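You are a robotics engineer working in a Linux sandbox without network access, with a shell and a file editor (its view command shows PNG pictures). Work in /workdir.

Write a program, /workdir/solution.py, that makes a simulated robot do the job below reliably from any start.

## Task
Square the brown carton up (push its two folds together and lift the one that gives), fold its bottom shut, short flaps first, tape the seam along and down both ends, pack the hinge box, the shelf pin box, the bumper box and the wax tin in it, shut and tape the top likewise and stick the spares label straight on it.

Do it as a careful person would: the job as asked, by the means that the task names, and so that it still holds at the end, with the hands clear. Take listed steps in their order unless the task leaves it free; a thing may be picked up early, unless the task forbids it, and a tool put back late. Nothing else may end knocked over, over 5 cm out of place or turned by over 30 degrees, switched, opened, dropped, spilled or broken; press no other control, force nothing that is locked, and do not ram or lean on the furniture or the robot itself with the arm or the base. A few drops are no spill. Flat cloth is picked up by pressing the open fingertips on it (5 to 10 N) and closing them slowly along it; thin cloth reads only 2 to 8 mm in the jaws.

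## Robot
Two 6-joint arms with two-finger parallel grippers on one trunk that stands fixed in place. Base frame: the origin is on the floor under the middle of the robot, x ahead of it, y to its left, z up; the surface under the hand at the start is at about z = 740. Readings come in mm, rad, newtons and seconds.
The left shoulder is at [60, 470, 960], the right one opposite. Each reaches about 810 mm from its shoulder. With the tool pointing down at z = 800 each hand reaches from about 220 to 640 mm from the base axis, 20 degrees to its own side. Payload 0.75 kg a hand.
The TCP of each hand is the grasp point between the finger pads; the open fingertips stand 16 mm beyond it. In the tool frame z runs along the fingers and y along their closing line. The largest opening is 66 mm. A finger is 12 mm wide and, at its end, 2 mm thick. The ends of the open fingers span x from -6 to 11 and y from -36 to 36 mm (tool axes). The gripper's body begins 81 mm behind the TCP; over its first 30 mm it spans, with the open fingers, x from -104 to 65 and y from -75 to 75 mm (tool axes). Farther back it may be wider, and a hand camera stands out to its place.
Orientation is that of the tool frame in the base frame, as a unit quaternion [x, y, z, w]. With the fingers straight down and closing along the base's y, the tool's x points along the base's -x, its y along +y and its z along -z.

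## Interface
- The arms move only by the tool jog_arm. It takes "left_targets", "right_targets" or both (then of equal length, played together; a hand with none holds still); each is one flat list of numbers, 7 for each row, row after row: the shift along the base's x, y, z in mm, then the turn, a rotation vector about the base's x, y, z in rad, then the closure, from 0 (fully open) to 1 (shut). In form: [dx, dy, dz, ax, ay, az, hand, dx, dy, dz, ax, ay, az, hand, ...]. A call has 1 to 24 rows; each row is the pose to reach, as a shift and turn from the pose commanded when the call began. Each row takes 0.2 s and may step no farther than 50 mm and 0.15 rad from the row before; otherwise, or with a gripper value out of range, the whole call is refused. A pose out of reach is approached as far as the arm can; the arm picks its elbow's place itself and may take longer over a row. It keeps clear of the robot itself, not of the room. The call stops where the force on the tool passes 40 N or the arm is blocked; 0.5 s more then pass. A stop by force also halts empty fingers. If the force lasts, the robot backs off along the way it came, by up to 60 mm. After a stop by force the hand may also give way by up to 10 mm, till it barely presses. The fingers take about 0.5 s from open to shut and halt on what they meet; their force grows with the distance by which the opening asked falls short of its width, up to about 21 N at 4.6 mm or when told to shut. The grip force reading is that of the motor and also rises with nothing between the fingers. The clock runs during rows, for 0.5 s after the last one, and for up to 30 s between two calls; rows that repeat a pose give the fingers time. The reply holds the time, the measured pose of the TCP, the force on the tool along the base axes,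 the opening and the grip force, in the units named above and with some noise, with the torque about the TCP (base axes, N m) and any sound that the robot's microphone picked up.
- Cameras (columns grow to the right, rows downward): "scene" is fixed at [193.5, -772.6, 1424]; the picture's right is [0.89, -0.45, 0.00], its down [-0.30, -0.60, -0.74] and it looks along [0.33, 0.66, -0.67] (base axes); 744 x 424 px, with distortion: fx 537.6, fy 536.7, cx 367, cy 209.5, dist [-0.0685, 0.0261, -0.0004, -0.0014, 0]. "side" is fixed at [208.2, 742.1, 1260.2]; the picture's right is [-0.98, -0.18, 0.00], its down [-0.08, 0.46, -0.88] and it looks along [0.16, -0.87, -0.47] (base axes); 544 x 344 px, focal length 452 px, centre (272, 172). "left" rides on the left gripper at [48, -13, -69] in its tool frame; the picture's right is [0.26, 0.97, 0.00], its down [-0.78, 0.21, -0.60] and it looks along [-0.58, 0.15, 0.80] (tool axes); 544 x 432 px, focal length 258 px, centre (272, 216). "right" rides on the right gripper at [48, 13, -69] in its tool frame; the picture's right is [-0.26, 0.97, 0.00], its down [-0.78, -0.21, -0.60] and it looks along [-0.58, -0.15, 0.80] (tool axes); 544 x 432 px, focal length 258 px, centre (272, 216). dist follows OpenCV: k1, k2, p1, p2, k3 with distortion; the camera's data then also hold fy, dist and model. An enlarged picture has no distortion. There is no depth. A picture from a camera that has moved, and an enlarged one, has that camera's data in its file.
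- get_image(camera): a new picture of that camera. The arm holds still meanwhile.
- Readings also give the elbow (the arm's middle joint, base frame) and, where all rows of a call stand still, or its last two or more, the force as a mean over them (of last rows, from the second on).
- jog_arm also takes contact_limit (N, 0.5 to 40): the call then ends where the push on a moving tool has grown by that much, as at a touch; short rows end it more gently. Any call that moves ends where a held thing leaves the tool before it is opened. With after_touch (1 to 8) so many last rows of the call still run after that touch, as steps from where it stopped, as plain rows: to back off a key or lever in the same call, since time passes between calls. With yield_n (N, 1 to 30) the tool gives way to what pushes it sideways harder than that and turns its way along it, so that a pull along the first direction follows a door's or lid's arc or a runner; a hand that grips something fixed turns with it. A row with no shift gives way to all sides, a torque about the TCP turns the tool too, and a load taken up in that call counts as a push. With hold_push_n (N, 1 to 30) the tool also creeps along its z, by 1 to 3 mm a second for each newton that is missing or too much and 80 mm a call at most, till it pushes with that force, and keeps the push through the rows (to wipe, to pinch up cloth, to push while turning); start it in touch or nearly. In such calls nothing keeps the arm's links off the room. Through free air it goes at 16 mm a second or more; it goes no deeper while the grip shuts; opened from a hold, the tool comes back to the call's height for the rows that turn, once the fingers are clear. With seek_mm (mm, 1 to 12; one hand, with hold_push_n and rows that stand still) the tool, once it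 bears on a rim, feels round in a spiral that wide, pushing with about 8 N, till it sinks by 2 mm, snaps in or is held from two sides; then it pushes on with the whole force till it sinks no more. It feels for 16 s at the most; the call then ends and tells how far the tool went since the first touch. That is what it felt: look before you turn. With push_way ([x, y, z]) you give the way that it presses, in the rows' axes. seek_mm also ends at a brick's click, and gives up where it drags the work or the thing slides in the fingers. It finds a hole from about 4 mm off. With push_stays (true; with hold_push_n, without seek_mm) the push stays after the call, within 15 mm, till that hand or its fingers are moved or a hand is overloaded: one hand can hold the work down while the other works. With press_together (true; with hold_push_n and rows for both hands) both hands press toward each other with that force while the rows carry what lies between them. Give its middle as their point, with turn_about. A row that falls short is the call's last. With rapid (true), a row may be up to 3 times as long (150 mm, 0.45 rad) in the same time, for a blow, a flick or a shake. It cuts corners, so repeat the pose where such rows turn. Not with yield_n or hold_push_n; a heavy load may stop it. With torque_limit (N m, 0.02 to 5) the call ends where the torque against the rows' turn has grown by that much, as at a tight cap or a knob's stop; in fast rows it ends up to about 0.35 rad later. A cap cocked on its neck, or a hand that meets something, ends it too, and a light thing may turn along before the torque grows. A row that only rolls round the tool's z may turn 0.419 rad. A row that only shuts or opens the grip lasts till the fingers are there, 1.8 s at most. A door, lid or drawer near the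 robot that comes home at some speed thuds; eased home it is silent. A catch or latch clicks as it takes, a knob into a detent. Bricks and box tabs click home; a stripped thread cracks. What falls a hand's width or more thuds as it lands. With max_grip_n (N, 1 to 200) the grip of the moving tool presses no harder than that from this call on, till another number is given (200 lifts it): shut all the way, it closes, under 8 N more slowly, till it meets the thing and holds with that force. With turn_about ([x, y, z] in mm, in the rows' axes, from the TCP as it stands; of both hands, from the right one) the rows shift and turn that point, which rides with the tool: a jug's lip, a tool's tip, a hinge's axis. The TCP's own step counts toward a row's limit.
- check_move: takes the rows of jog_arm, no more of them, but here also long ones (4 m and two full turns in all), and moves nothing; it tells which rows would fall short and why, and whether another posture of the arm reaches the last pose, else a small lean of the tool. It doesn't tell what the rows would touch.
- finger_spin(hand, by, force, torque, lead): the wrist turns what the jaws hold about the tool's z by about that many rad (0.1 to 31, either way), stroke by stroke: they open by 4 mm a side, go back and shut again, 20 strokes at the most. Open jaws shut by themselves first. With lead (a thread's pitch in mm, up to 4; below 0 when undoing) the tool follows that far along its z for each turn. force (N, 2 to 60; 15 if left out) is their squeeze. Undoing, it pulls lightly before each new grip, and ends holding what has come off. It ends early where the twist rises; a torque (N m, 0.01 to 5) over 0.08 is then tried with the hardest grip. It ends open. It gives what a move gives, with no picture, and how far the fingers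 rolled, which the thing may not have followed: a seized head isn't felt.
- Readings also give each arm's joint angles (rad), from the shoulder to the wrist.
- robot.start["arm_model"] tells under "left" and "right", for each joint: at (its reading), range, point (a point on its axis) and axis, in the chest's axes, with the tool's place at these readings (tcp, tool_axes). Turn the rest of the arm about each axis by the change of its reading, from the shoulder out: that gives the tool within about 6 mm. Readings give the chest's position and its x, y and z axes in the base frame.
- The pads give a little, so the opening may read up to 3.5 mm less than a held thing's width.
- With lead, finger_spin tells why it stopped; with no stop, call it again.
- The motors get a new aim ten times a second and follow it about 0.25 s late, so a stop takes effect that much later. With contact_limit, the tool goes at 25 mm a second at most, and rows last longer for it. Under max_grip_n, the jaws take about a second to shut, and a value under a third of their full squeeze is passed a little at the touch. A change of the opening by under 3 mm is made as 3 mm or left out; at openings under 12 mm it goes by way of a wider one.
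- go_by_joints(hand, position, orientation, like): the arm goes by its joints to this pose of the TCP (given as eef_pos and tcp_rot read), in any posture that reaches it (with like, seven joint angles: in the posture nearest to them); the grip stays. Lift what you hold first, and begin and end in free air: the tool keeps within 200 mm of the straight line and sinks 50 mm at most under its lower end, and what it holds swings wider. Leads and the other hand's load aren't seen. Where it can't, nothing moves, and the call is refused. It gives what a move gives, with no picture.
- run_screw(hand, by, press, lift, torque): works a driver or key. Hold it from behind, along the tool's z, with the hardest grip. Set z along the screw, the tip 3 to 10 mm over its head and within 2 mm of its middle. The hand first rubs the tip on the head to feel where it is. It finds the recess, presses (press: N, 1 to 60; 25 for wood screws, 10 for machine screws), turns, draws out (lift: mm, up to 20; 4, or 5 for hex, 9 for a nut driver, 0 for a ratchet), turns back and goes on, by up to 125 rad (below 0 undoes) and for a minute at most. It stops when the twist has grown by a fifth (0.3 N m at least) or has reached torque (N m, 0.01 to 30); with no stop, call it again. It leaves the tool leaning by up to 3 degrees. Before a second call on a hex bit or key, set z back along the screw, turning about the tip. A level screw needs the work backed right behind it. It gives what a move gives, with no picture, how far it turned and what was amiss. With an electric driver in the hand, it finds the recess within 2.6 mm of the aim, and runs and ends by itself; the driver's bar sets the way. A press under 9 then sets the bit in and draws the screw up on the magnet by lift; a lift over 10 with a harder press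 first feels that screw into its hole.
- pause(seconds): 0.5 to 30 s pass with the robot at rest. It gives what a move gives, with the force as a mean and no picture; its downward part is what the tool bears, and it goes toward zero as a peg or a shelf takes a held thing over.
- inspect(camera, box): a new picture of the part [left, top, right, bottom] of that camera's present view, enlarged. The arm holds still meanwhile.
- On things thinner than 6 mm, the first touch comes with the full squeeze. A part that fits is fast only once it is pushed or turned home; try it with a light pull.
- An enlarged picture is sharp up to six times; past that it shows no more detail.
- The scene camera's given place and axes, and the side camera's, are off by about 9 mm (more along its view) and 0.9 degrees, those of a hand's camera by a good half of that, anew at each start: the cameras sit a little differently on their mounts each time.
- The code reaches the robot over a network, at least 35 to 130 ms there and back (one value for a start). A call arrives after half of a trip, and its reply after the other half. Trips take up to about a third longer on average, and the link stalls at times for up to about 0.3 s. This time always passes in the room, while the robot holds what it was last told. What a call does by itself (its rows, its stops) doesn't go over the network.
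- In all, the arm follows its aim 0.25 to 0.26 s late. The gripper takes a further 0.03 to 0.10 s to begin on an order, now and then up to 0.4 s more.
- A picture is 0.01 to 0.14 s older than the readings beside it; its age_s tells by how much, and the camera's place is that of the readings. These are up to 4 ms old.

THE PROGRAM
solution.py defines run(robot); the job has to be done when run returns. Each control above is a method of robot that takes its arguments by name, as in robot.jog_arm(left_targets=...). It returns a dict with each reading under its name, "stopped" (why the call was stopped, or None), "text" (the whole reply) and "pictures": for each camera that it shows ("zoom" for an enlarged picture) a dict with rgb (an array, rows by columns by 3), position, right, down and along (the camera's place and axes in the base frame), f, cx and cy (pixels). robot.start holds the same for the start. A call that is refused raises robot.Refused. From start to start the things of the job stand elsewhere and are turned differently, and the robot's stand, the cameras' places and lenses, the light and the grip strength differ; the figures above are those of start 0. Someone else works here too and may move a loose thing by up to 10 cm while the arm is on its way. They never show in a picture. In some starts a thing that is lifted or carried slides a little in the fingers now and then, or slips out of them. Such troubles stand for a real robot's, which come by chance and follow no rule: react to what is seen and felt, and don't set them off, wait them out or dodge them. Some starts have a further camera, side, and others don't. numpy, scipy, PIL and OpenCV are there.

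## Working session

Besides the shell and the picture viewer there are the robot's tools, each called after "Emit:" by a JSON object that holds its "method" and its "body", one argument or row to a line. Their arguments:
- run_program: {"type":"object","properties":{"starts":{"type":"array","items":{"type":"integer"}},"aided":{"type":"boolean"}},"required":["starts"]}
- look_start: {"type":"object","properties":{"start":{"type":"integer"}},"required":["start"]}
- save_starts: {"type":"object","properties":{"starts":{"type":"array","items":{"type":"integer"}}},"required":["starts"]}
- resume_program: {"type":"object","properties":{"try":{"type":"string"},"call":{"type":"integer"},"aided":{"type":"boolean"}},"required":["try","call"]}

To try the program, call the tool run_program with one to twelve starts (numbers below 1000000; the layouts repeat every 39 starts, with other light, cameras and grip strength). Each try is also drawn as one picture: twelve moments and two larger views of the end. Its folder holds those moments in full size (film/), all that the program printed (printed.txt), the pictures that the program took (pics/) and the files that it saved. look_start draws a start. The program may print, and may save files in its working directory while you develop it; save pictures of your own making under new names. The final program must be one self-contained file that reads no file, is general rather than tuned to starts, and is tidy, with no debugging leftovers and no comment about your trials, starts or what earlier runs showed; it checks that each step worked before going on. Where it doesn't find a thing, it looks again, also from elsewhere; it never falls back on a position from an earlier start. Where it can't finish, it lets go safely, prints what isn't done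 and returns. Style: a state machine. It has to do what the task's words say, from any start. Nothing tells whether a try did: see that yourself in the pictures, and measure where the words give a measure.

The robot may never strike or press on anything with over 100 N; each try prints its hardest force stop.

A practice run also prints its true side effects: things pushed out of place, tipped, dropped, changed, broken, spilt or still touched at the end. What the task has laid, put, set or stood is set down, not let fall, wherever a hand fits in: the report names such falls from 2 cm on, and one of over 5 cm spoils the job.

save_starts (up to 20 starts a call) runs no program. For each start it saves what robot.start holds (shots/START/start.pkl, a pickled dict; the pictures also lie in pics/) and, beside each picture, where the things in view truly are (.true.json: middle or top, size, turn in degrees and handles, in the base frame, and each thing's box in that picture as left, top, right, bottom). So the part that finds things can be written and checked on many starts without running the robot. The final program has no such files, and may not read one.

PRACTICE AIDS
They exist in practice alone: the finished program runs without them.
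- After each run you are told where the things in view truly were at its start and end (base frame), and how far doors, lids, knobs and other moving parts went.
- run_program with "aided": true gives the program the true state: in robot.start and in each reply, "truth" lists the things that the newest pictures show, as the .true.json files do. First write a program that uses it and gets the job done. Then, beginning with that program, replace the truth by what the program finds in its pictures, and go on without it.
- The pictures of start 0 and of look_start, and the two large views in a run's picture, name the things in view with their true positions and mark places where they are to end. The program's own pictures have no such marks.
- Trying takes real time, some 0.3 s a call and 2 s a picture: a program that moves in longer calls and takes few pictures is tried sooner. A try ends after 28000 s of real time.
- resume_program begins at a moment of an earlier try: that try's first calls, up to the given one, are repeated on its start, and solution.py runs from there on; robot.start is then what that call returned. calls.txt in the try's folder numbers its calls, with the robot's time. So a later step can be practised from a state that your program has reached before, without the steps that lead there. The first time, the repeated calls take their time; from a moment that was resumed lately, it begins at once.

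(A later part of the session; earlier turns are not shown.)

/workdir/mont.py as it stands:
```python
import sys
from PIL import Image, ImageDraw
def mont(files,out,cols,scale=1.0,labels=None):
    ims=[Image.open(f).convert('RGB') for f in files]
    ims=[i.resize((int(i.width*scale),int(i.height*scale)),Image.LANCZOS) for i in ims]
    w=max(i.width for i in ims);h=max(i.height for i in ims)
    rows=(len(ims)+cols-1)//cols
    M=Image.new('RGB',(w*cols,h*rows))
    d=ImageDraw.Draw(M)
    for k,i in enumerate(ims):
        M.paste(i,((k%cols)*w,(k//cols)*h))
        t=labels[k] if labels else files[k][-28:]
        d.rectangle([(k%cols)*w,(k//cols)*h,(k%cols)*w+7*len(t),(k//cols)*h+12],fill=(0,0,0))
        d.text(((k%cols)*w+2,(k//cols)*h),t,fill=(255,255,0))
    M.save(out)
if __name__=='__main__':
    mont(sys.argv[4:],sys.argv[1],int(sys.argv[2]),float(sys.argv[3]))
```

Emit:
{"method": "run_program", "body": {
  "starts": [260,261,262,263,264,265,266,267,268,269,270,271]
}}

```text
start 260: the program ran to its end; ended at 1416 s after 701 calls; force stops 0; side effects: none; picture: runs/153_start260/film.png
truly, at the start (base frame, mm): brown carton middle [460.0, -98.0, 742.0], turned -90.0 degrees; hinge box middle [376.0, 162.0, 760.0], turned 156.0 degrees; brown carton inside top [415.0, -98.0, 828.0], turned -90.0 degrees; shelf pin box middle [438.0, 296.0, 755.0], turned 175.0 degrees; bumper box middle [331.0, 291.0, 752.0], turned -117.0 degrees; wax tin middle [509.0, 93.0, 757.0], turned -45.0 degrees; spares label middle [605.0, 142.0, 815.0], turned -90.0 degrees; brown carton left bottom flap middle [370.0, -63.0, 749.0], turned to 0.0 degrees (shut 90.0, open 0.0); brown carton front bottom flap middle [366.0, -98.0, 742.0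], turned to 0.0 degrees (shut 90.0, open 0.0); brown carton left wall middle [460.0, -63.0, 749.0], turned to 2.0 degrees (shut 90.0, open 0.0); brown carton back bottom flap middle [366.0, -268.0, 752.0], turned to 0.0 degrees (shut 90.0, open 0.0); brown carton back wall middle [460.0, -268.0, 752.0], turned to 178.0 degrees (shut 90.0, open 0.0); brown carton left top flap middle [550.0, -63.0, 749.0], turned to 0.0 degrees (shut 90.0, open 0.0); brown carton front top flap middle [554.0, -98.0, 742.0], turned to 0.0 degrees (shut 90.0, open 0.0)
truly, at the end (base frame, mm): brown carton middle [464.0, -159.0, 792.0], turned -88.0 degrees; hinge box middle [362.0, -162.0, 763.0], turned 2.0 degrees; brown carton inside top [377.0, -162.0, 748.0], turned -88.0 degrees; shelf pin box middle [401.0, -159.0, 798.0], turned -178.0 degrees; bumper box middle [396.0, -158.0, 826.0], turned 3.0 degrees; wax tin middle [325.0, -162.0, 800.0], turned 138.0 degrees; spares label middle [334.0, -156.0, 845.0], turned -179.0 degrees; brown carton right top flap middle [381.0, -238.0, 837.0], turned to 92.6 degrees (shut 90.0, open 0.0); red tape gun middle [478.0, -531.0, 769.0], turned 11.0 degrees; brown carton right wall middle [381.0, -281.0, 792.0], turned to 92.0 degrees (shut 90.0, open 0.0); brown carton front top flap middle [421.0, -161.0, 843.0], turned to 90.3 degrees (shut 90.0, open 0.0); brown carton back top flap middle [334.0, -158.0, 843.0], turned to 90.3 degrees (shut 90.0, open 0.0); packing tape roll middle [460.0, -693.0, 764.0], turned 90.0 degrees
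truly, parts that move: brown carton left bottom flap turns from 90 (shut) to 0 (open) degrees: 0 at the start, 0 to 152.5 on the way, 89.7 at the end; brown carton front bottom flap turns from 90 (shut) to 0 (open) degrees: 0 at the start, 0 to 90.4 on the way, 90 at the end; brown carton left wall turns from 90 (shut) to 0 (open) degrees: 2 at the start, 2 to 135 on the way, 92 at the end; brown carton back bottom flap turns from 90 (shut) to 0 (open) degrees: 0 at the start, -2.7 to 90.3 on the way, 90 at the end; brown carton back wall turns from 90 (shut) to 0 (open) degrees: 178 at the start, 45 to 178 on the way, 88 at the end; brown carton left top flap turns from 90 (shut) to 0 (open) degrees: 0 at the start, 0 to 152.1 on the way, 92.5 at the end; brown carton front top flap turns from 90 (shut) to 0 (open) degrees: 0 at the start, -81.8 to 90.4 on the way, 90.3 at the end; brown carton back top flap turns from 90 (shut) to 0 (open) degrees: 0 at the start, -81.9 to 90.4 on the way, 90.3 at the end
The carton is packed, taped and labelled; the label is 1 degrees off the seam.

start 261: the program ran to its end; ended at 1384 s after 725 calls; force stops 0; side effects: none; picture: runs/153_start261/film.png
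truly, at the start (base frame, mm): brown carton middle [425.0, -154.0, 742.0], turned -98.0 degrees; hinge box middle [305.0, 31.0, 760.0], turned 79.0 degrees; brown carton inside top [381.0, -149.0, 828.0], turned -98.0 degrees; shelf pin box middle [308.0, 157.0, 755.0], turned 131.0 degrees; bumper box middle [425.0, 42.0, 752.0], turned -25.0 degrees; wax tin middle [444.0, 220.0, 757.0], turned -85.0 degrees; spares label middle [523.0, 95.0, 815.0], turned -95.0 degrees; brown carton front bottom flap middle [332.0, -142.0, 742.0], turned to 0.0 degrees (shut 90.0, open 0.0); brown carton left bottom flap middle [341.0, -108.0, 749.0], turned to 0.0 degrees (shut 90.0, open 0.0); brown carton left wall middle [430.0, -120.0, 749.0], turned to 2.0 degrees (shut 90.0, open 0.0); brown carton back bottom flap middle [310.0, -311.0, 752.0], turned to 0.0 degrees (shut 90.0, open 0.0); brown carton back wall middle [403.0, -323.0, 752.0], turned to 178.0 degrees (shut 90.0, open 0.0); brown carton left top flap middle [519.0, -131.0, 749.0], turned to 0.0 degrees (shut 90.0, open 0.0); brown carton front top flap middle [518.0, -167.0, 742.0], turned to 0.0 degrees (shut 90.0, open 0.0); brown carton right bottom flap middle [309.0, -346.0, 745.0], turned to -0.0 degrees (shut 90.0, open 0.0); brown carton right wall middle [398.0, -358.0, 745.0], turned to 2.0 degrees (shut 90.0, open 0.0)
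truly, at the end (base frame, mm): brown carton middle [437.0, -158.0, 792.0], turned -90.0 degrees; hinge box middle [336.0, -158.0, 763.0], turned -179.0 degrees; brown carton inside top [350.0, -158.0, 748.0], turned -90.0 degrees; shelf pin box middle [374.0, -157.0, 798.0], turned 1.0 degrees; bumper box middle [368.0, -157.0, 826.0], turned -180.0 degrees; wax tin middle [299.0, -158.0, 800.0], turned 96.0 degrees; spares label middle [304.0, -149.0, 845.0], turned 180.0 degrees; red tape gun middle [443.0, -528.0, 769.0], turned 1.0 degrees; brown carton right top flap middle [351.0, -236.0, 837.0], turned to 93.3 degrees (shut 90.0, open 0.0); brown carton right wall middle [350.0, -279.0, 792.0], turned to 90.7 degrees (shut 90.0, open 0.0); brown carton front top flap middle [394.0, -158.0, 843.0], turned to 90.3 degrees (shut 90.0, open 0.0); brown carton back top flap middle [307.0, -156.0, 843.0], turned to 90.4 degrees (shut 90.0, open 0.0); packing tape roll middle [410.0, -743.0, 764.0], turned 90.0 degrees
truly, parts that move: brown carton front bottom flap turns from 90 (shut) to 0 (open) degrees: 0 at the start, 0 to 90.4 on the way, 90 at the end; brown carton left bottom flap turns from 90 (shut) to 0 (open) degrees: 0 at the start, 0 to 153.2 on the way, 89.7 at the end; brown carton left wall turns from 90 (shut) to 0 (open) degrees: 2 at the start, 2 to 135 on the way, 90.7 at the end; brown carton back bottom flap turns from 90 (shut) to 0 (open) degrees: 0 at the start, -2.4 to 90.4 on the way, 90 at the end; brown carton back wall turns from 90 (shut) to 0 (open) degrees: 178 at the start, 45 to 178 on the way, 89.3 at the end; brown carton left top flap turns from 90 (shut) to 0 (open) degrees: 0 at the start, 0 to 151.4 on the way, 92 at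 the end; brown carton front top flap turns from 90 (shut) to 0 (open) degrees: 0 at the start, -82.8 to 90.4 on the way, 90.3 at the end; brown carton right bottom flap turns from 90 (shut) to 0 (open) degrees: -0 at the start, -0 to 152.8 on the way, 89.7 at the end
The carton is packed, taped and labelled; the label is 0 degrees off the seam.

start 262: the program ran to its end; ended at 1543 s after 817 calls; force stops 0; side effects: none; picture: runs/153_start262/film.png
truly, at the start (base frame, mm): brown carton middle [352.0, -42.0, 742.0], turned -57.0 degrees; hinge box middle [362.0, 184.0, 760.0], turned 177.0 degrees; brown carton inside top [314.0, -66.0, 828.0], turned -57.0 degrees; shelf pin box middle [374.0, 277.0, 755.0], turned -163.0 degrees; bumper box middle [570.0, 314.0, 752.0], turned -120.0 degrees; wax tin middle [495.0, 180.0, 757.0], turned -110.0 degrees; spares label middle [597.0, 155.0, 815.0], turned -102.0 degrees; brown carton left bottom flap middle [257.0, -62.0, 749.0], turned to 0.0 degrees (shut 90.0, open 0.0); brown carton left wall middle [332.0, -13.0, 749.0], turned to 2.0 degrees (shut 90.0, open 0.0); brown carton front bottom flap middle [273.0, -93.0, 742.0], turned to 0.0 degrees (shut 90.0, open 0.0); label feeder middle [622.0, 149.0, 777.0], turned -102.0 degrees; brown carton left top flap middle [407.0, 37.0, 749.0], turned to 0.0 degrees (shut 90.0, open 0.0); brown carton front top flap middle [430.0, 10.0, 742.0], turned to 0.0 degrees (shut 90.0, open 0.0); brown carton back bottom flap middle [366.0, -235.0, 752.0], turned to 0.0 degrees (shut 90.0, open 0.0); brown carton back wall middle [445.0, -184.0, 752.0], turned to 178.0 degrees (shut 90.0, open 0.0); brown carton right bottom flap middle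 [389.0, -263.0, 745.0], turned to -0.0 degrees (shut 90.0, open 0.0)
truly, at the end (base frame, mm): brown carton middle [437.0, -155.0, 792.0], turned -89.0 degrees; hinge box middle [334.0, -154.0, 763.0], turned 1.0 degrees; brown carton inside top [350.0, -157.0, 748.0], turned -89.0 degrees; shelf pin box middle [373.0, -153.0, 798.0], turned -178.0 degrees; bumper box middle [372.0, -152.0, 826.0], turned 1.0 degrees; wax tin middle [300.0, -154.0, 800.0], turned 68.0 degrees; spares label middle [309.0, -149.0, 845.0], turned -179.0 degrees; brown carton right top flap middle [353.0, -233.0, 838.0], turned to 90.9 degrees (shut 90.0, open 0.0); red tape gun middle [491.0, -422.0, 769.0], turned 19.0 degrees; brown carton right wall middle [353.0, -276.0, 792.0], turned to 91.8 degrees (shut 90.0, open 0.0); packing tape roll middle [410.0, -643.0, 764.0], turned 90.0 degrees; brown carton front top flap middle [394.0, -156.0, 843.0], turned to 90.2 degrees (shut 90.0, open 0.0); brown carton back top flap middle [307.0, -152.0, 843.0], turned to 90.3 degrees (shut 90.0, open 0.0)
truly, parts that move: brown carton left bottom flap turns from 90 (shut) to 0 (open) degrees: 0 at the start, 0 to 152.8 on the way, 89.7 at the end; brown carton left wall turns from 90 (shut) to 0 (open) degrees: 2 at the start, 2 to 135 on the way, 91.8 at the end; brown carton front bottom flap turns from 90 (shut) to 0 (open) degrees: 0 at the start, 0 to 90.4 on the way, 90 at the end; brown carton left top flap turns from 90 (shut) to 0 (open) degrees: 0 at the start, 0 to 151.9 on the way, 92 at the end; brown carton front top flap turns from 90 (shut) to 0 (open) degrees: 0 at the start, -84.8 to 90.3 on the way, 90.2 at the end; brown carton back bottom flap turns from 90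 (shut) to 0 (open) degrees: 0 at the start, -2.7 to 90.4 on the way, 90 at the end; brown carton back wall turns from 90 (shut) to 0 (open) degrees: 178 at the start, 45 to 178 on the way, 88.2 at the end; brown carton right bottom flap turns from 90 (shut) to 0 (open) degrees: -0 at the start, -0 to 152.6 on the way, 89.7 at the end
pack: stopped in row 9 (right hand): the held thing left the tool; the commanded pose is now the measured one
The carton is packed, taped and labelled; the label is 0 degrees off the seam.

start 263: the program ran to its end; ended at 1523 s after 790 calls; force stops 0; side effects: none; picture: runs/153_start263/film.png
truly, at the start (base frame, mm): brown carton middle [460.0, -148.0, 742.0], turned -90.0 degrees; hinge box middle [412.0, 45.0, 760.0], turned 94.0 degrees; brown carton inside top [415.0, -148.0, 828.0], turned -90.0 degrees; shelf pin box middle [310.0, 191.0, 755.0], turned 78.0 degrees; bumper box middle [382.0, 170.0, 752.0], turned -80.0 degrees; wax tin middle [485.0, 52.0, 757.0], turned -90.0 degrees; spares label middle [605.0, 92.0, 815.0], turned -90.0 degrees; brown carton front bottom flap middle [366.0, -148.0, 742.0], turned to 0.0 degrees (shut 90.0, open 0.0); brown carton back bottom flap middle [366.0, -318.0, 752.0], turned to 0.0 degrees (shut 90.0, open 0.0); brown carton left bottom flap middle [370.0, -113.0, 749.0], turned to 0.0 degrees (shut 90.0, open 0.0); brown carton back wall middle [460.0, -318.0, 752.0], turned to 178.0 degrees (shut 90.0, open 0.0); brown carton left wall middle [460.0, -113.0, 749.0], turned to 2.0 degrees (shut 90.0, open 0.0); brown carton right bottom flap middle [370.0, -353.0, 745.0], turned to -0.0 degrees (shut 90.0, open 0.0); brown carton right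 wall middle [460.0, -353.0, 745.0], turned to 2.0 degrees (shut 90.0, open 0.0); brown carton front top flap middle [554.0, -148.0, 742.0], turned to 0.0 degrees (shut 90.0, open 0.0); brown carton left top flap middle [550.0, -113.0, 749.0], turned to 0.0 degrees (shut 90.0, open 0.0)
truly, at the end (base frame, mm): brown carton middle [464.0, -157.0, 792.0], turned -88.0 degrees; hinge box middle [363.0, -159.0, 763.0], turned -177.0 degrees; brown carton inside top [377.0, -160.0, 748.0], turned -88.0 degrees; shelf pin box middle [397.0, -157.0, 798.0], turned 2.0 degrees; bumper box middle [397.0, -156.0, 826.0], turned 3.0 degrees; wax tin middle [332.0, -159.0, 800.0], turned 85.0 degrees; spares label middle [334.0, -151.0, 845.0], turned -178.0 degrees; brown carton right top flap middle [381.0, -235.0, 837.0], turned to 92.6 degrees (shut 90.0, open 0.0); brown carton right wall middle [381.0, -278.0, 792.0], turned to 92.0 degrees (shut 90.0, open 0.0); red tape gun middle [474.0, -579.0, 769.0], turned 12.0 degrees; brown carton front top flap middle [421.0, -158.0, 843.0], turned to 90.2 degrees (shut 90.0, open 0.0); brown carton back top flap middle [333.0, -155.0, 843.0], turned to 90.3 degrees (shut 90.0, open 0.0); brown carton right bottom flap middle [381.0, -235.0, 745.0], turned to 89.7 degrees (shut 90.0, open 0.0)
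truly, parts that move: brown carton front bottom flap turns from 90 (shut) to 0 (open) degrees: 0 at the start, 0 to 90.3 on the way, 90 at the end; brown carton back bottom flap turns from 90 (shut) to 0 (open) degrees: 0 at the start, -2.7 to 90.3 on the way, 90 at the end; brown carton left bottom flap turns from 90 (shut) to 0 (open) degrees: 0 at the start, 0 to 152.5 on the way, 89.7 at the end; brown carton back wall turns from 90 (shut) to 0 (open) degrees: 178 at the start, 45 to 178 on the way, 88 at the end; brown carton left wall turns from 90 (shut) to 0 (open) degrees: 2 at the start, 2 to 135 on the way, 92 at the end; brown carton right bottom flap turns from 90 (shut) to 0 (open) degrees: -0 at the start, -0 to 152.2 on the way, 89.7 at the end; brown carton right wall turns from 90 (shut) to 0 (open) degrees: 2 at the start, 2 to 135 on the way, 92 at the end; brown carton front top flap turns from 90 (shut) to 0 (open) degrees: 0 at the start, -83.6 to 90.4 on the way, 90.2 at the end
relay: stopped in row 5 (left hand): the held thing left the tool; the commanded pose is now the measured one
fetch_gun: stopped in row 6 (right hand): the held thing left the tool; the commanded pose is now the measured one
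The carton is packed, taped and labelled; the label is 0 degrees off the seam.

start 264: the program ran to its end; ended at 1449 s after 734 calls; force stops 0; side effects: none; picture: runs/153_start264/film.png
truly, at the start (base frame, mm): brown carton middle [418.0, -248.0, 742.0], turned -99.0 degrees; hinge box middle [365.0, -68.0, 760.0], turned -2.0 degrees; brown carton inside top [373.0, -242.0, 828.0], turned -99.0 degrees; shelf pin box middle [334.0, 159.0, 755.0], turned 46.0 degrees; bumper box middle [347.0, 38.0, 752.0], turned 162.0 degrees; wax tin middle [532.0, 140.0, 757.0], turned 112.0 degrees; spares label middle [558.0, -11.0, 815.0], turned -77.0 degrees; brown carton front top flap middle [510.0, -262.0, 742.0], turned to 0.0 degrees (shut 90.0, open 0.0); brown carton back top flap middle [485.0, -430.0, 752.0], turned to 0.0 degrees (shut 90.0, open 0.0); brown carton left top flap middle [512.0, -227.0, 749.0], turned to 0.0 degrees (shut 90.0, open 0.0); brown carton back wall middle [392.0, -416.0, 752.0], turned to 178.0 degrees (shut 90.0, open 0.0); brown carton left wall middle [423.0, -214.0, 749.0], turned to 2.0 degrees (shut 90.0, open 0.0); brown carton right top flap middle [476.0, -464.0, 745.0], turned to -0.0 degrees (shut 90.0, open 0.0); brown carton right wall middle [387.0, -451.0, 745.0], turned to 2.0 degrees (shut 90.0, open 0.0); brown carton front bottom flap middle [325.0, -234.0, 742.0], turned to 0.0 degrees (shut 90.0, open 0.0); brown carton left bottom flap middle [334.0, -200.0, 749.0], turned to 0.0 degrees (shut 90.0, open 0.0)
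truly, at the end (base frame, mm): brown carton middle [333.0, -247.0, 792.0], turned -180.0 degrees; hinge box middle [333.0, -144.0, 763.0], turned 90.0 degrees; brown carton inside top [332.0, -160.0, 748.0], turned -180.0 degrees; shelf pin box middle [337.0, -181.0, 798.0], turned 90.0 degrees; bumper box middle [336.0, -182.0, 826.0], turned 91.0 degrees; wax tin middle [332.0, -110.0, 800.0], turned -156.0 degrees; spares label middle [367.0, -118.0, 845.0], turned -89.0 degrees; brown carton front top flap middle [332.0, -204.0, 843.0], turned to 90.2 degrees (shut 90.0, open 0.0); red tape gun middle [497.0, -628.0, 769.0], turned 25.0 degrees; brown carton left top flap middle [414.0, -158.0, 838.0], turned to 91.1 degrees (shut 90.0, open 0.0); brown carton right top flap middle [256.0, -162.0, 837.0], turned to 92.5 degrees (shut 90.0, open 0.0); brown carton back top flap middle [338.0, -117.0, 843.0], turned to 90.3 degrees (shut 90.0, open 0.0)
truly, parts that move: brown carton front top flap turns from 90 (shut) to 0 (open) degrees: 0 at the start, -77.9 to 90.4 on the way, 90.2 at the end; brown carton back top flap turns from 90 (shut) to 0 (open) degrees: 0 at the start, -82.2 to 90.3 on the way, 90.3 at the end; brown carton left top flap turns from 90 (shut) to 0 (open) degrees: 0 at the start, 0 to 150 on the way, 91.1 at the end; brown carton back wall turns from 90 (shut) to 0 (open) degrees: 178 at the start, 45 to 178 on the way, 88 at the end; brown carton left wall turns from 90 (shut) to 0 (open) degrees: 2 at the start, 2 to 135 on the way, 92 at the end; brown carton right top flap turns from 90 (shut) to 0 (open) degrees: -0 at the start, -0 to 152.3 on the way, 92.5 at the end; brown carton right wall turns from 90 (shut) to 0 (open)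 degrees: 2 at the start, 2 to 135 on the way, 92 at the end; brown carton front bottom flap turns from 90 (shut) to 0 (open) degrees: 0 at the start, 0 to 90.4 on the way, 90 at the end
The carton is packed, taped and labelled; the label is 0 degrees off the seam.

start 265: the program ran to its end; ended at 1720 s after 891 calls; force stops 0; side effects: none; picture: runs/153_start265/film.png
truly, at the start (base frame, mm): brown carton middle [489.0, -230.0, 742.0], turned -93.0 degrees; hinge box middle [321.0, 133.0, 760.0], turned 171.0 degrees; brown carton inside top [445.0, -228.0, 828.0], turned -93.0 degrees; shelf pin box middle [304.0, -142.0, 755.0], turned 63.0 degrees; bumper box middle [377.0, 34.0, 752.0], turned -36.0 degrees; wax tin middle [409.0, -57.0, 757.0], turned -3.0 degrees; spares label middle [575.0, 12.0, 815.0], turned -107.0 degrees; brown carton back bottom flap middle [388.0, -396.0, 752.0], turned to 0.0 degrees (shut 90.0, open 0.0); brown carton front bottom flap middle [396.0, -226.0, 742.0], turned to 0.0 degrees (shut 90.0, open 0.0); brown carton back wall middle [482.0, -400.0, 752.0], turned to 178.0 degrees (shut 90.0, open 0.0); brown carton left bottom flap middle [401.0, -191.0, 749.0], turned to 0.0 degrees (shut 90.0, open 0.0); brown carton left wall middle [491.0, -195.0, 749.0], turned to 2.0 degrees (shut 90.0, open 0.0); label feeder middle [600.0, 4.0, 777.0], turned -107.0 degrees; brown carton back top flap middle [576.0, -404.0, 752.0], turned to 0.0 degrees (shut 90.0, open 0.0); brown carton front top flap middle [583.0, -235.0, 742.0], turned to 0.0 degrees (shut 90.0, open 0.0); brown carton left top flap middle [581.0, -199.0, 749.0], turned to 0.0 degrees (shut 90.0, open 0.0)
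truly, at the end (base frame, mm): brown carton middle [435.0, -156.0, 792.0], turned -89.0 degrees; hinge box middle [332.0, -156.0, 763.0], turned 1.0 degrees; brown carton inside top [349.0, -158.0, 748.0], turned -89.0 degrees; shelf pin box middle [371.0, -154.0, 798.0], turned -179.0 degrees; bumper box middle [372.0, -156.0, 826.0], turned 2.0 degrees; wax tin middle [299.0, -157.0, 800.0], turned -176.0 degrees; spares label middle [302.0, -149.0, 845.0], turned -179.0 degrees; brown carton right top flap middle [352.0, -234.0, 837.0], turned to 92.4 degrees (shut 90.0, open 0.0); red tape gun middle [452.0, -583.0, 769.0], turned -5.0 degrees; brown carton right wall middle [351.0, -277.0, 792.0], turned to 92.0 degrees (shut 90.0, open 0.0); brown carton front top flap middle [392.0, -157.0, 843.0], turned to 90.3 degrees (shut 90.0, open 0.0); brown carton back top flap middle [305.0, -153.0, 843.0], turned to 90.3 degrees (shut 90.0, open 0.0)
truly, parts that move: brown carton back bottom flap turns from 90 (shut) to 0 (open) degrees: 0 at the start, -2.8 to 90.3 on the way, 90 at the end; brown carton front bottom flap turns from 90 (shut) to 0 (open) degrees: 0 at the start, 0 to 90.3 on the way, 90 at the end; brown carton back wall turns from 90 (shut) to 0 (open) degrees: 178 at the start, 45 to 178 on the way, 88 at the end; brown carton left bottom flap turns from 90 (shut) to 0 (open) degrees: 0 at the start, 0 to 152.1 on the way, 89.7 at the end; brown carton left wall turns from 90 (shut) to 0 (open) degrees: 2 at the start, 2 to 135 on the way, 92 at the end; brown carton back top flap turns from 90 (shut) to 0 (open) degrees: 0 at the start, -82.4 to 90.3 on the way, 90.3 at the end; brown carton front top flap turns from 90 (shut) to 0 (open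) degrees: 0 at the start, -82.4 to 90.3 on the way, 90.3 at the end; brown carton left top flap turns from 90 (shut) to 0 (open) degrees: 0 at the start, 0 to 152.2 on the way, 92.5 at the end
fetch_gun: stopped in row 6 (right hand): the held thing left the tool; the commanded pose is now the measured one
relay: the left hand meets something
pack: the wax tin has been moved
The carton is packed, taped and labelled; the label is 1 degrees off the seam.

start 266: the program ran to its end; ended at 1345 s after 706 calls; force stops 0; side effects: none; picture: runs/153_start266/film.png
truly, at the start (base frame, mm): brown carton middle [372.0, -102.0, 742.0], turned -90.0 degrees; hinge box middle [338.0, 102.0, 760.0], turned -178.0 degrees; brown carton inside top [327.0, -102.0, 828.0], turned -90.0 degrees; shelf pin box middle [338.0, 263.0, 755.0], turned 131.0 degrees; bumper box middle [471.0, 196.0, 752.0], turned -118.0 degrees; wax tin middle [459.0, 71.0, 757.0], turned 50.0 degrees; spares label middle [592.0, 88.0, 815.0], turned -74.0 degrees; brown carton left wall middle [372.0, -67.0, 749.0], turned to 2.0 degrees (shut 90.0, open 0.0); brown carton left bottom flap middle [282.0, -67.0, 749.0], turned to 0.0 degrees (shut 90.0, open 0.0); brown carton front bottom flap middle [278.0, -102.0, 742.0], turned to 0.0 degrees (shut 90.0, open 0.0); brown carton left top flap middle [462.0, -68.0, 749.0], turned to 0.0 degrees (shut 90.0, open 0.0); brown carton front top flap middle [466.0, -103.0, 742.0], turned to 0.0 degrees (shut 90.0, open 0.0); brown carton back wall middle [371.0, -272.0, 752.0], turned to 178.0 degrees (shut 90.0, open 0.0); brown carton back bottom flap middle [278.0, -272.0, 752.0], turned to 0.0 degrees (shut 90.0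, open 0.0); label feeder middle [617.0, 95.0, 777.0], turned -74.0 degrees; brown carton right wall middle [371.0, -308.0, 745.0], turned to 2.0 degrees (shut 90.0, open 0.0)
truly, at the end (base frame, mm): brown carton middle [439.0, -154.0, 792.0], turned -89.0 degrees; hinge box middle [337.0, -153.0, 763.0], turned 0.0 degrees; brown carton inside top [352.0, -156.0, 748.0], turned -89.0 degrees; shelf pin box middle [372.0, -154.0, 798.0], turned -179.0 degrees; bumper box middle [374.0, -152.0, 826.0], turned 2.0 degrees; wax tin middle [302.0, -157.0, 800.0], turned -129.0 degrees; spares label middle [310.0, -146.0, 846.0], turned -179.0 degrees; red tape gun middle [438.0, -520.0, 769.0], turned -21.0 degrees; brown carton right top flap middle [355.0, -231.0, 837.0], turned to 92.5 degrees (shut 90.0, open 0.0); brown carton right wall middle [354.0, -275.0, 792.0], turned to 91.8 degrees (shut 90.0, open 0.0); brown carton front top flap middle [395.0, -155.0, 843.0], turned to 90.3 degrees (shut 90.0, open 0.0); brown carton back top flap middle [308.0, -151.0, 843.0], turned to 90.3 degrees (shut 90.0, open 0.0); brown carton right bottom flap middle [355.0, -231.0, 745.0], turned to 89.7 degrees (shut 90.0, open 0.0); packing tape roll middle [410.0, -743.0, 764.0], turned 90.0 degrees
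truly, parts that move: brown carton left wall turns from 90 (shut) to 0 (open) degrees: 2 at the start, 2 to 135 on the way, 91.8 at the end; brown carton left bottom flap turns from 90 (shut) to 0 (open) degrees: 0 at the start, 0 to 153 on the way, 89.7 at the end; brown carton front bottom flap turns from 90 (shut) to 0 (open) degrees: 0 at the start, 0 to 90.4 on the way, 90 at the end; brown carton left top flap turns from 90 (shut) to 0 (open) degrees: 0 at the start, 0 to 151.5 on the way, 91.9 at the end; brown carton front top flap turns from 90 (shut) to 0 (open) degrees: 0 at the start, -77.4 to 90.4 on the way, 90.3 at the end; brown carton back wall turns from 90 (shut) to 0 (open) degrees: 178 at the start, 45 to 178 on the way, 88.2 at the end; brown carton back bottom flap turns from 90 (shut) to 0 (open) degrees: 0 at the start, -2.7 to 90.4 on the way, 90 at the end; brown carton right wall turns from 90 (shut) to 0 (open) degrees: 2 at the start, 2 to 135 on the way, 91.8 at the end
The carton is packed, taped and labelled; the label is 0 degrees off the seam.

start 267: the program ran to its end; ended at 1506 s after 803 calls; force stops 0; side effects: none; picture: runs/153_start267/film.png
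truly, at the start (base frame, mm): hinge box middle [323.0, -25.0, 760.0], turned -139.0 degrees; brown carton inside top [378.0, -286.0, 828.0], turned -82.0 degrees; shelf pin box middle [293.0, 129.0, 755.0], turned 107.0 degrees; bumper box middle [479.0, 72.0, 752.0], turned 16.0 degrees; wax tin middle [499.0, -71.0, 757.0], turned -89.0 degrees; spares label middle [619.0, -53.0, 815.0], turned -78.0 degrees; brown carton back wall middle [446.0, -448.0, 752.0], turned to 178.0 degrees (shut 90.0, open 0.0); brown carton back bottom flap middle [353.0, -462.0, 752.0], turned to 0.0 degrees (shut 90.0, open 0.0); brown carton right wall middle [451.0, -483.0, 745.0], turned to 2.0 degrees (shut 90.0, open 0.0); brown carton back top flap middle [539.0, -435.0, 752.0], turned to 0.0 degrees (shut 90.0, open 0.0); brown carton right bottom flap middle [362.0, -496.0, 745.0], turned to -0.0 degrees (shut 90.0, open 0.0); brown carton left wall middle [417.0, -245.0, 749.0], turned to 2.0 degrees (shut 90.0, open 0.0); brown carton front bottom flap middle [329.0, -293.0, 742.0], turned to 0.0 degrees (shut 90.0, open 0.0); brown carton front top flap middle [515.0, -267.0, 742.0], turned to 0.0 degrees (shut 90.0, open 0.0); brown carton left bottom flap middle [328.0, -258.0, 749.0], turned to 0.0 degrees (shut 90.0, open 0.0); brown carton left top flap middle [506.0, -233.0, 749.0], turned to 0.0 degrees (shut 90.0, open 0.0)
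truly, at the end (base frame, mm): brown carton middle [341.0, -245.0, 792.0], turned -180.0 degrees; hinge box middle [342.0, -146.0, 763.0], turned -90.0 degrees; brown carton inside top [340.0, -158.0, 748.0], turned -180.0 degrees; shelf pin box middle [341.0, -183.0, 798.0], turned 90.0 degrees; bumper box middle [341.0, -177.0, 826.0], turned 89.0 degrees; wax tin middle [340.0, -109.0, 800.0], turned 2.0 degrees; spares label middle [353.0, -115.0, 845.0], turned -90.0 degrees; brown carton front top flap middle [340.0, -202.0, 843.0], turned to 90.2 degrees (shut 90.0, open 0.0); red tape gun middle [475.0, -674.0, 769.0], turned -10.0 degrees; brown carton left top flap middle [422.0, -156.0, 838.0], turned to 91.5 degrees (shut 90.0, open 0.0); brown carton right top flap middle [265.0, -160.0, 837.0], turned to 92.8 degrees (shut 90.0, open 0.0)
truly, parts that move: brown carton back wall turns from 90 (shut) to 0 (open) degrees: 178 at the start, 45 to 178 on the way, 88 at the end; brown carton back bottom flap turns from 90 (shut) to 0 (open) degrees: 0 at the start, -2.3 to 90.3 on the way, 90 at the end; brown carton right wall turns from 90 (shut) to 0 (open) degrees: 2 at the start, 2 to 135 on the way, 92 at the end; brown carton back top flap turns from 90 (shut) to 0 (open) degrees: 0 at the start, -79.6 to 90.3 on the way, 90.3 at the end; brown carton right bottom flap turns from 90 (shut) to 0 (open) degrees: -0 at the start, -0 to 151.8 on the way, 89.7 at the end; brown carton left wall turns from 90 (shut) to 0 (open) degrees: 2 at the start, 2 to 135 on the way, 92 at the end; brown carton front bottom flap turns from 90 (shut) to 0 (open) degrees: 0 at the start, 0 to 90.3 on the way, 90 at the end; brown carton front top flap turns from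 90 (shut) to 0 (open) degrees: 0 at the start, -80.2 to 90.4 on the way, 90.2 at the end
crack: the carton does not open
The carton is packed, taped and labelled; the label is 0 degrees off the seam.

start 268: the program ran to its end; ended at 1489 s after 777 calls; force stops 0; side effects: none; picture: runs/153_start268/film.png
truly, at the start (base frame, mm): brown carton middle [460.0, -48.0, 742.0], turned -90.0 degrees; hinge box middle [398.0, 156.0, 760.0], turned -9.0 degrees; brown carton inside top [415.0, -48.0, 828.0], turned -90.0 degrees; shelf pin box middle [362.0, 288.0, 755.0], turned -65.0 degrees; bumper box middle [520.0, 231.0, 752.0], turned 81.0 degrees; wax tin middle [500.0, 125.0, 757.0], turned -154.0 degrees; spares label middle [605.0, 192.0, 815.0], turned -90.0 degrees; brown carton front bottom flap middle [366.0, -48.0, 742.0], turned to 0.0 degrees (shut 90.0, open 0.0); brown carton left bottom flap middle [370.0, -13.0, 749.0], turned to 0.0 degrees (shut 90.0, open 0.0); brown carton back bottom flap middle [366.0, -218.0, 752.0], turned to 0.0 degrees (shut 90.0, open 0.0); brown carton left wall middle [460.0, -13.0, 749.0], turned to 2.0 degrees (shut 90.0, open 0.0); brown carton back wall middle [460.0, -218.0, 752.0], turned to 178.0 degrees (shut 90.0, open 0.0); brown carton right bottom flap middle [370.0, -253.0, 745.0], turned to -0.0 degrees (shut 90.0, open 0.0); brown carton right wall middle [460.0, -253.0, 745.0], turned to 2.0 degrees (shut 90.0, open 0.0); brown carton left top flap middle [550.0, -13.0, 749.0], turned to 0.0 degrees (shut 90.0, open 0.0); brown carton front top flap middle [554.0, -48.0, 742.0], turned to 0.0 degrees (shut 90.0, open 0.0)
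truly, at the end (base frame, mm): brown carton middle [465.0, -155.0, 792.0], turned -88.0 degrees; hinge box middle [364.0, -152.0, 763.0], turned -179.0 degrees; brown carton inside top [378.0, -157.0, 748.0], turned -88.0 degrees; shelf pin box middle [397.0, -153.0, 798.0], turned 2.0 degrees; bumper box middle [401.0, -154.0, 826.0], turned -178.0 degrees; wax tin middle [332.0, -154.0, 800.0], turned 28.0 degrees; spares label middle [334.0, -149.0, 845.0], turned -179.0 degrees; red tape gun middle [472.0, -480.0, 769.0], turned 11.0 degrees; brown carton right top flap middle [381.0, -233.0, 837.0], turned to 92.7 degrees (shut 90.0, open 0.0); brown carton right wall middle [381.0, -276.0, 792.0], turned to 92.0 degrees (shut 90.0, open 0.0); packing tape roll middle [460.0, -643.0, 764.0], turned 90.0 degrees; brown carton front top flap middle [421.0, -156.0, 843.0], turned to 90.3 degrees (shut 90.0, open 0.0); brown carton back top flap middle [334.0, -153.0, 843.0], turned to 90.3 degrees (shut 90.0, open 0.0)
truly, parts that move: brown carton front bottom flap turns from 90 (shut) to 0 (open) degrees: 0 at the start, 0 to 90.3 on the way, 90 at the end; brown carton left bottom flap turns from 90 (shut) to 0 (open) degrees: 0 at the start, 0 to 152.7 on the way, 89.7 at the end; brown carton back bottom flap turns from 90 (shut) to 0 (open) degrees: 0 at the start, -2.4 to 90.4 on the way, 90 at the end; brown carton left wall turns from 90 (shut) to 0 (open) degrees: 2 at the start, 2 to 135 on the way, 92 at the end; brown carton back wall turns from 90 (shut) to 0 (open) degrees: 178 at the start, 45 to 178 on the way, 88 at the end; brown carton right bottom flap turns from 90 (shut) to 0 (open) degrees: -0 at the start, -0 to 152.5 on the way, 89.7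 at the end; brown carton right wall turns from 90 (shut) to 0 (open) degrees: 2 at the start, 2 to 135 on the way, 92 at the end; brown carton left top flap turns from 90 (shut) to 0 (open) degrees: 0 at the start, 0 to 152.1 on the way, 92.5 at the end
crack: the carton does not open
The carton is packed, taped and labelled; the label is 0 degrees off the seam.

start 269: the program ran to its end; ended at 1395 s after 730 calls; force stops 0; side effects: none; picture: runs/153_start269/film.png
truly, at the start (base frame, mm): brown carton middle [343.0, -147.0, 742.0], turned -86.0 degrees; hinge box middle [420.0, 186.0, 760.0], turned 86.0 degrees; brown carton inside top [299.0, -151.0, 828.0], turned -86.0 degrees; shelf pin box middle [595.0, 198.0, 755.0], turned -92.0 degrees; bumper box middle [289.0, 108.0, 752.0], turned -106.0 degrees; wax tin middle [371.0, 49.0, 757.0], turned -9.0 degrees; spares label middle [611.0, 71.0, 815.0], turned -92.0 degrees; brown carton back wall middle [357.0, -317.0, 752.0], turned to 178.0 degrees (shut 90.0, open 0.0); brown carton left wall middle [341.0, -112.0, 749.0], turned to 2.0 degrees (shut 90.0, open 0.0); brown carton back top flap middle [450.0, -309.0, 752.0], turned to 0.0 degrees (shut 90.0, open 0.0); brown carton back bottom flap middle [263.0, -324.0, 752.0], turned to 0.0 degrees (shut 90.0, open 0.0); brown carton front top flap middle [437.0, -140.0, 742.0], turned to 0.0 degrees (shut 90.0, open 0.0); brown carton left top flap middle [430.0, -105.0, 749.0], turned to 0.0 degrees (shut 90.0, open 0.0); brown carton front bottom flap middle [250.0, -154.0, 742.0], turned to 0.0 degrees (shut 90.0, open 0.0); brown carton left bottom flap middle [251.0, -119.0, 749.0], turned to 0.0 degrees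 (shut 90.0, open 0.0); label feeder middle [636.0, 70.0, 777.0], turned -92.0 degrees
truly, at the end (base frame, mm): brown carton middle [436.0, -156.0, 792.0], turned -89.0 degrees; hinge box middle [332.0, -157.0, 763.0], turned -179.0 degrees; brown carton inside top [349.0, -157.0, 748.0], turned -89.0 degrees; shelf pin box middle [373.0, -156.0, 798.0], turned 1.0 degrees; bumper box middle [368.0, -157.0, 826.0], turned 0.0 degrees; wax tin middle [299.0, -159.0, 800.0], turned 171.0 degrees; spares label middle [304.0, -146.0, 845.0], turned -180.0 degrees; red tape gun middle [423.0, -566.0, 769.0], turned -2.0 degrees; brown carton right top flap middle [350.0, -235.0, 837.0], turned to 93.1 degrees (shut 90.0, open 0.0); brown carton right wall middle [350.0, -278.0, 792.0], turned to 90.9 degrees (shut 90.0, open 0.0); brown carton front top flap middle [392.0, -157.0, 843.0], turned to 90.3 degrees (shut 90.0, open 0.0); brown carton back top flap middle [305.0, -155.0, 843.0], turned to 90.3 degrees (shut 90.0, open 0.0); packing tape roll middle [410.0, -743.0, 764.0], turned 90.0 degrees
truly, parts that move: brown carton back wall turns from 90 (shut) to 0 (open) degrees: 178 at the start, 45 to 178 on the way, 89.1 at the end; brown carton left wall turns from 90 (shut) to 0 (open) degrees: 2 at the start, 2 to 135 on the way, 90.9 at the end; brown carton back top flap turns from 90 (shut) to 0 (open) degrees: 0 at the start, -81.5 to 90.3 on the way, 90.3 at the end; brown carton back bottom flap turns from 90 (shut) to 0 (open) degrees: 0 at the start, -3 to 90.4 on the way, 90 at the end; brown carton front top flap turns from 90 (shut) to 0 (open) degrees: 0 at the start, -82.2 to 90.4 on the way, 90.3 at the end; brown carton left top flap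 turns from 90 (shut) to 0 (open) degrees: 0 at the start, 0 to 149.8 on the way, 91.2 at the end; brown carton front bottom flap turns from 90 (shut) to 0 (open) degrees: 0 at the start, 0 to 90.4 on the way, 90 at the end; brown carton left bottom flap turns from 90 (shut) to 0 (open) degrees: 0 at the start, 0 to 153 on the way, 89.7 at the end
relay: the hinge box has been moved
The carton is packed, taped and labelled; the label is 0 degrees off the seam.

start 270: the program ran to its end; ended at 1470 s after 783 calls; force stops 0; side effects: none; picture: runs/153_start270/film.png
truly, at the start (base frame, mm): brown carton middle [471.0, -105.0, 742.0], turned -96.0 degrees; hinge box middle [338.0, 55.0, 760.0], turned -3.0 degrees; brown carton inside top [427.0, -100.0, 828.0], turned -96.0 degrees; shelf pin box middle [366.0, 287.0, 755.0], turned 90.0 degrees; bumper box middle [527.0, 289.0, 752.0], turned 26.0 degrees; wax tin middle [449.0, 143.0, 757.0], turned -68.0 degrees; spares label middle [612.0, 136.0, 815.0], turned -63.0 degrees; label feeder middle [635.0, 147.0, 777.0], turned -63.0 degrees; brown carton left bottom flap middle [386.0, -60.0, 749.0], turned to 0.0 degrees (shut 90.0, open 0.0); brown carton front bottom flap middle [378.0, -95.0, 742.0], turned to 0.0 degrees (shut 90.0, open 0.0); brown carton left wall middle [475.0, -70.0, 749.0], turned to 2.0 degrees (shut 90.0, open 0.0); brown carton back bottom flap middle [360.0, -264.0, 752.0], turned to 0.0 degrees (shut 90.0, open 0.0); brown carton left top flap middle [565.0, -79.0, 749.0], turned to 0.0 degrees (shut 90.0, open 0.0); packing tape roll middle [720.0, 312.0, 764.0], turned 90.0 degrees; brown carton right bottom flap middle [361.0, -299.0, 745.0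], turned to -0.0 degrees (shut 90.0, open 0.0); brown carton back wall middle [454.0, -274.0, 752.0], turned to 178.0 degrees (shut 90.0, open 0.0)
truly, at the end (base frame, mm): brown carton middle [437.0, -164.0, 792.0], turned -90.0 degrees; hinge box middle [337.0, -162.0, 763.0], turned 180.0 degrees; brown carton inside top [350.0, -163.0, 748.0], turned -90.0 degrees; shelf pin box middle [372.0, -161.0, 798.0], turned 179.0 degrees; bumper box middle [369.0, -162.0, 826.0], turned 179.0 degrees; wax tin middle [297.0, -161.0, 800.0], turned 161.0 degrees; spares label middle [307.0, -152.0, 845.0], turned 180.0 degrees; brown carton right top flap middle [351.0, -239.0, 837.0], turned to 92.9 degrees (shut 90.0, open 0.0); red tape gun middle [464.0, -529.0, 769.0], turned 4.0 degrees; brown carton right wall middle [349.0, -282.0, 792.0], turned to 91.9 degrees (shut 90.0, open 0.0); brown carton front top flap middle [394.0, -164.0, 843.0], turned to 90.3 degrees (shut 90.0, open 0.0); brown carton back top flap middle [306.0, -157.0, 843.0], turned to 90.3 degrees (shut 90.0, open 0.0); packing tape roll middle [410.0, -693.0, 764.0], turned 90.0 degrees; brown carton right bottom flap middle [351.0, -239.0, 745.0], turned to 89.7 degrees (shut 90.0, open 0.0)
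truly, parts that move: brown carton left bottom flap turns from 90 (shut) to 0 (open) degrees: 0 at the start, 0 to 150.2 on the way, 89.7 at the end; brown carton front bottom flap turns from 90 (shut) to 0 (open) degrees: 0 at the start, 0 to 90.3 on the way, 90 at the end; brown carton left wall turns from 90 (shut) to 0 (open) degrees: 2 at the start, 2 to 135 on the way, 91.9 at the end; brown carton back bottom flap turns from 90 (shut) to 0 (open) degrees: 0 at the start, 0 to 90.3 on the way, 90 at the end; brown carton left top flap turns from 90 (shut) to 0 (open) degrees: 0 at the start, 0 to 152.3 on the way, 92.7 at the end; brown carton right bottom flap turns from 90 (shut) to 0 (open) degrees: -0 at the start, -0 to 152.7 on the way, 89.7 at the end; brown carton back wall turns from 90 (shut) to 0 (open) degrees: 178 at the start, 45 to 178 on the way, 88.1 at the end; brown carton right wall turns from 90 (shut) to 0 (open) degrees: 2 at the start, 2 to 135 on the way, 91.9 at the end
pack: stopped in row 10 (right hand): the held thing left the tool; the commanded pose is now the measured one
pack: stopped in row 5 (right hand): the held thing left the tool; the commanded pose is now the measured one
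The carton is packed, taped and labelled; the label is 0 degrees off the seam.

start 271: the program ran to its end; ended at 1368 s after 732 calls; force stops 0; side effects: none; picture: runs/153_start271/film.png
truly, at the start (base frame, mm): brown carton middle [389.0, -163.0, 742.0], turned -74.0 degrees; hinge box middle [395.0, 38.0, 760.0], turned 8.0 degrees; brown carton inside top [346.0, -176.0, 828.0], turned -74.0 degrees; shelf pin box middle [496.0, 252.0, 755.0], turned 64.0 degrees; bumper box middle [376.0, 273.0, 752.0], turned 58.0 degrees; wax tin middle [336.0, 144.0, 757.0], turned -144.0 degrees; spares label middle [594.0, 147.0, 815.0], turned -82.0 degrees; brown carton left bottom flap middle [293.0, -155.0, 749.0], turned to 0.0 degrees (shut 90.0, open 0.0); brown carton left wall middle [379.0, -129.0, 749.0], turned to 2.0 degrees (shut 90.0, open 0.0); brown carton front bottom flap middle [299.0, -190.0, 742.0], turned to 0.0 degrees (shut 90.0, open 0.0); brown carton left top flap middle [465.0, -104.0, 749.0], turned to 0.0 degrees (shut 90.0, open 0.0); brown carton front top flap middle [479.0, -136.0, 742.0], turned to 0.0 degrees (shut 90.0, open 0.0); brown carton back bottom flap middle [347.0, -352.0, 752.0], turned to 0.0 degrees (shut 90.0, open 0.0); brown carton back wall middle [437.0, -326.0, 752.0], turned to 178.0 degrees (shut 90.0, open 0.0); brown carton back top flap middle [527.0, -299.0, 752.0], turned to 0.0 degrees (shut 90.0, open 0.0); brown carton right bottom flap middle [361.0, -385.0, 745.0], turned to -0.0 degrees (shut 90.0, open 0.0)
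truly, at the end (base frame, mm): brown carton middle [464.0, -157.0, 792.0], turned -91.0 degrees; hinge box middle [366.0, -158.0, 763.0], turned -180.0 degrees; brown carton inside top [377.0, -156.0, 748.0], turned -91.0 degrees; shelf pin box middle [398.0, -159.0, 798.0], turned 0.0 degrees; bumper box middle [401.0, -157.0, 826.0], turned -179.0 degrees; wax tin middle [329.0, -157.0, 800.0], turned 38.0 degrees; spares label middle [333.0, -147.0, 845.0], turned 179.0 degrees; brown carton right top flap middle [376.0, -235.0, 837.0], turned to 92.8 degrees (shut 90.0, open 0.0); red tape gun middle [472.0, -512.0, 769.0], turned 2.0 degrees; brown carton right wall middle [375.0, -278.0, 792.0], turned to 89.6 degrees (shut 90.0, open 0.0); brown carton front top flap middle [421.0, -157.0, 843.0], turned to 90.3 degrees (shut 90.0, open 0.0); brown carton back top flap middle [334.0, -156.0, 843.0], turned to 90.4 degrees (shut 90.0, open 0.0)
truly, parts that move: brown carton left bottom flap turns from 90 (shut) to 0 (open) degrees: 0 at the start, 0 to 153.1 on the way, 89.7 at the end; brown carton left wall turns from 90 (shut) to 0 (open) degrees: 2 at the start, 2 to 135 on the way, 89.6 at the end; brown carton front bottom flap turns from 90 (shut) to 0 (open) degrees: 0 at the start, 0 to 90.5 on the way, 90 at the end; brown carton left top flap turns from 90 (shut) to 0 (open) degrees: 0 at the start, 0 to 151.6 on the way, 92.3 at the end; brown carton front top flap turns from 90 (shut) to 0 (open) degrees: 0 at the start, -86.6 to 90.4 on the way, 90.3 at the end; brown carton back bottom flap turns from 90 (shut) to 0 (open) degrees: 0 at the start, -2.4 to 90.4 on the way, 90 at the end; brown carton back wall turns from 90 (shut) to 0 (open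) degrees: 178 at the start, 45 to 178 on the way, 90.4 at the end; brown carton back top flap turns from 90 (shut) to 0 (open) degrees: 0 at the start, -84.4 to 90.4 on the way, 90.4 at the end
The carton is packed, taped and labelled; the label is 0 degrees off the seam.
```

```bash
cd /workdir; cat src/*.py | diff - solution.py && echo same; cp solution.py bak/solution_153.py; cat ends.py; python3 ends.py 153; ls runs/153_start260 runs/153_start260/film
```

```text
same
import sys,glob
from mont import mont
R=sorted(glob.glob('runs/%s_start*'%sys.argv[1]))
mont([sorted(glob.glob(r+'/pics/*_right.png'))[-1] for r in R],'v/a.png',4,0.66,[r[5:] for r in R])
mont([sorted(glob.glob(r+'/film/*.png'))[-1] for r in R],'v/b.png',3,0.72,[r[5:] for r in R])
runs/153_start260:
calls.txt
film
film.png
pics
printed.txt
solution.py

runs/153_start260/film:
00_0s.png
01_40s.png
02_81s.png
03_162s.png
04_226s.png
05_325s.png
06_459s.png
07_636s.png
08_887s.png
09_1043s.png
10_1222s.png
11_1416s.png
```

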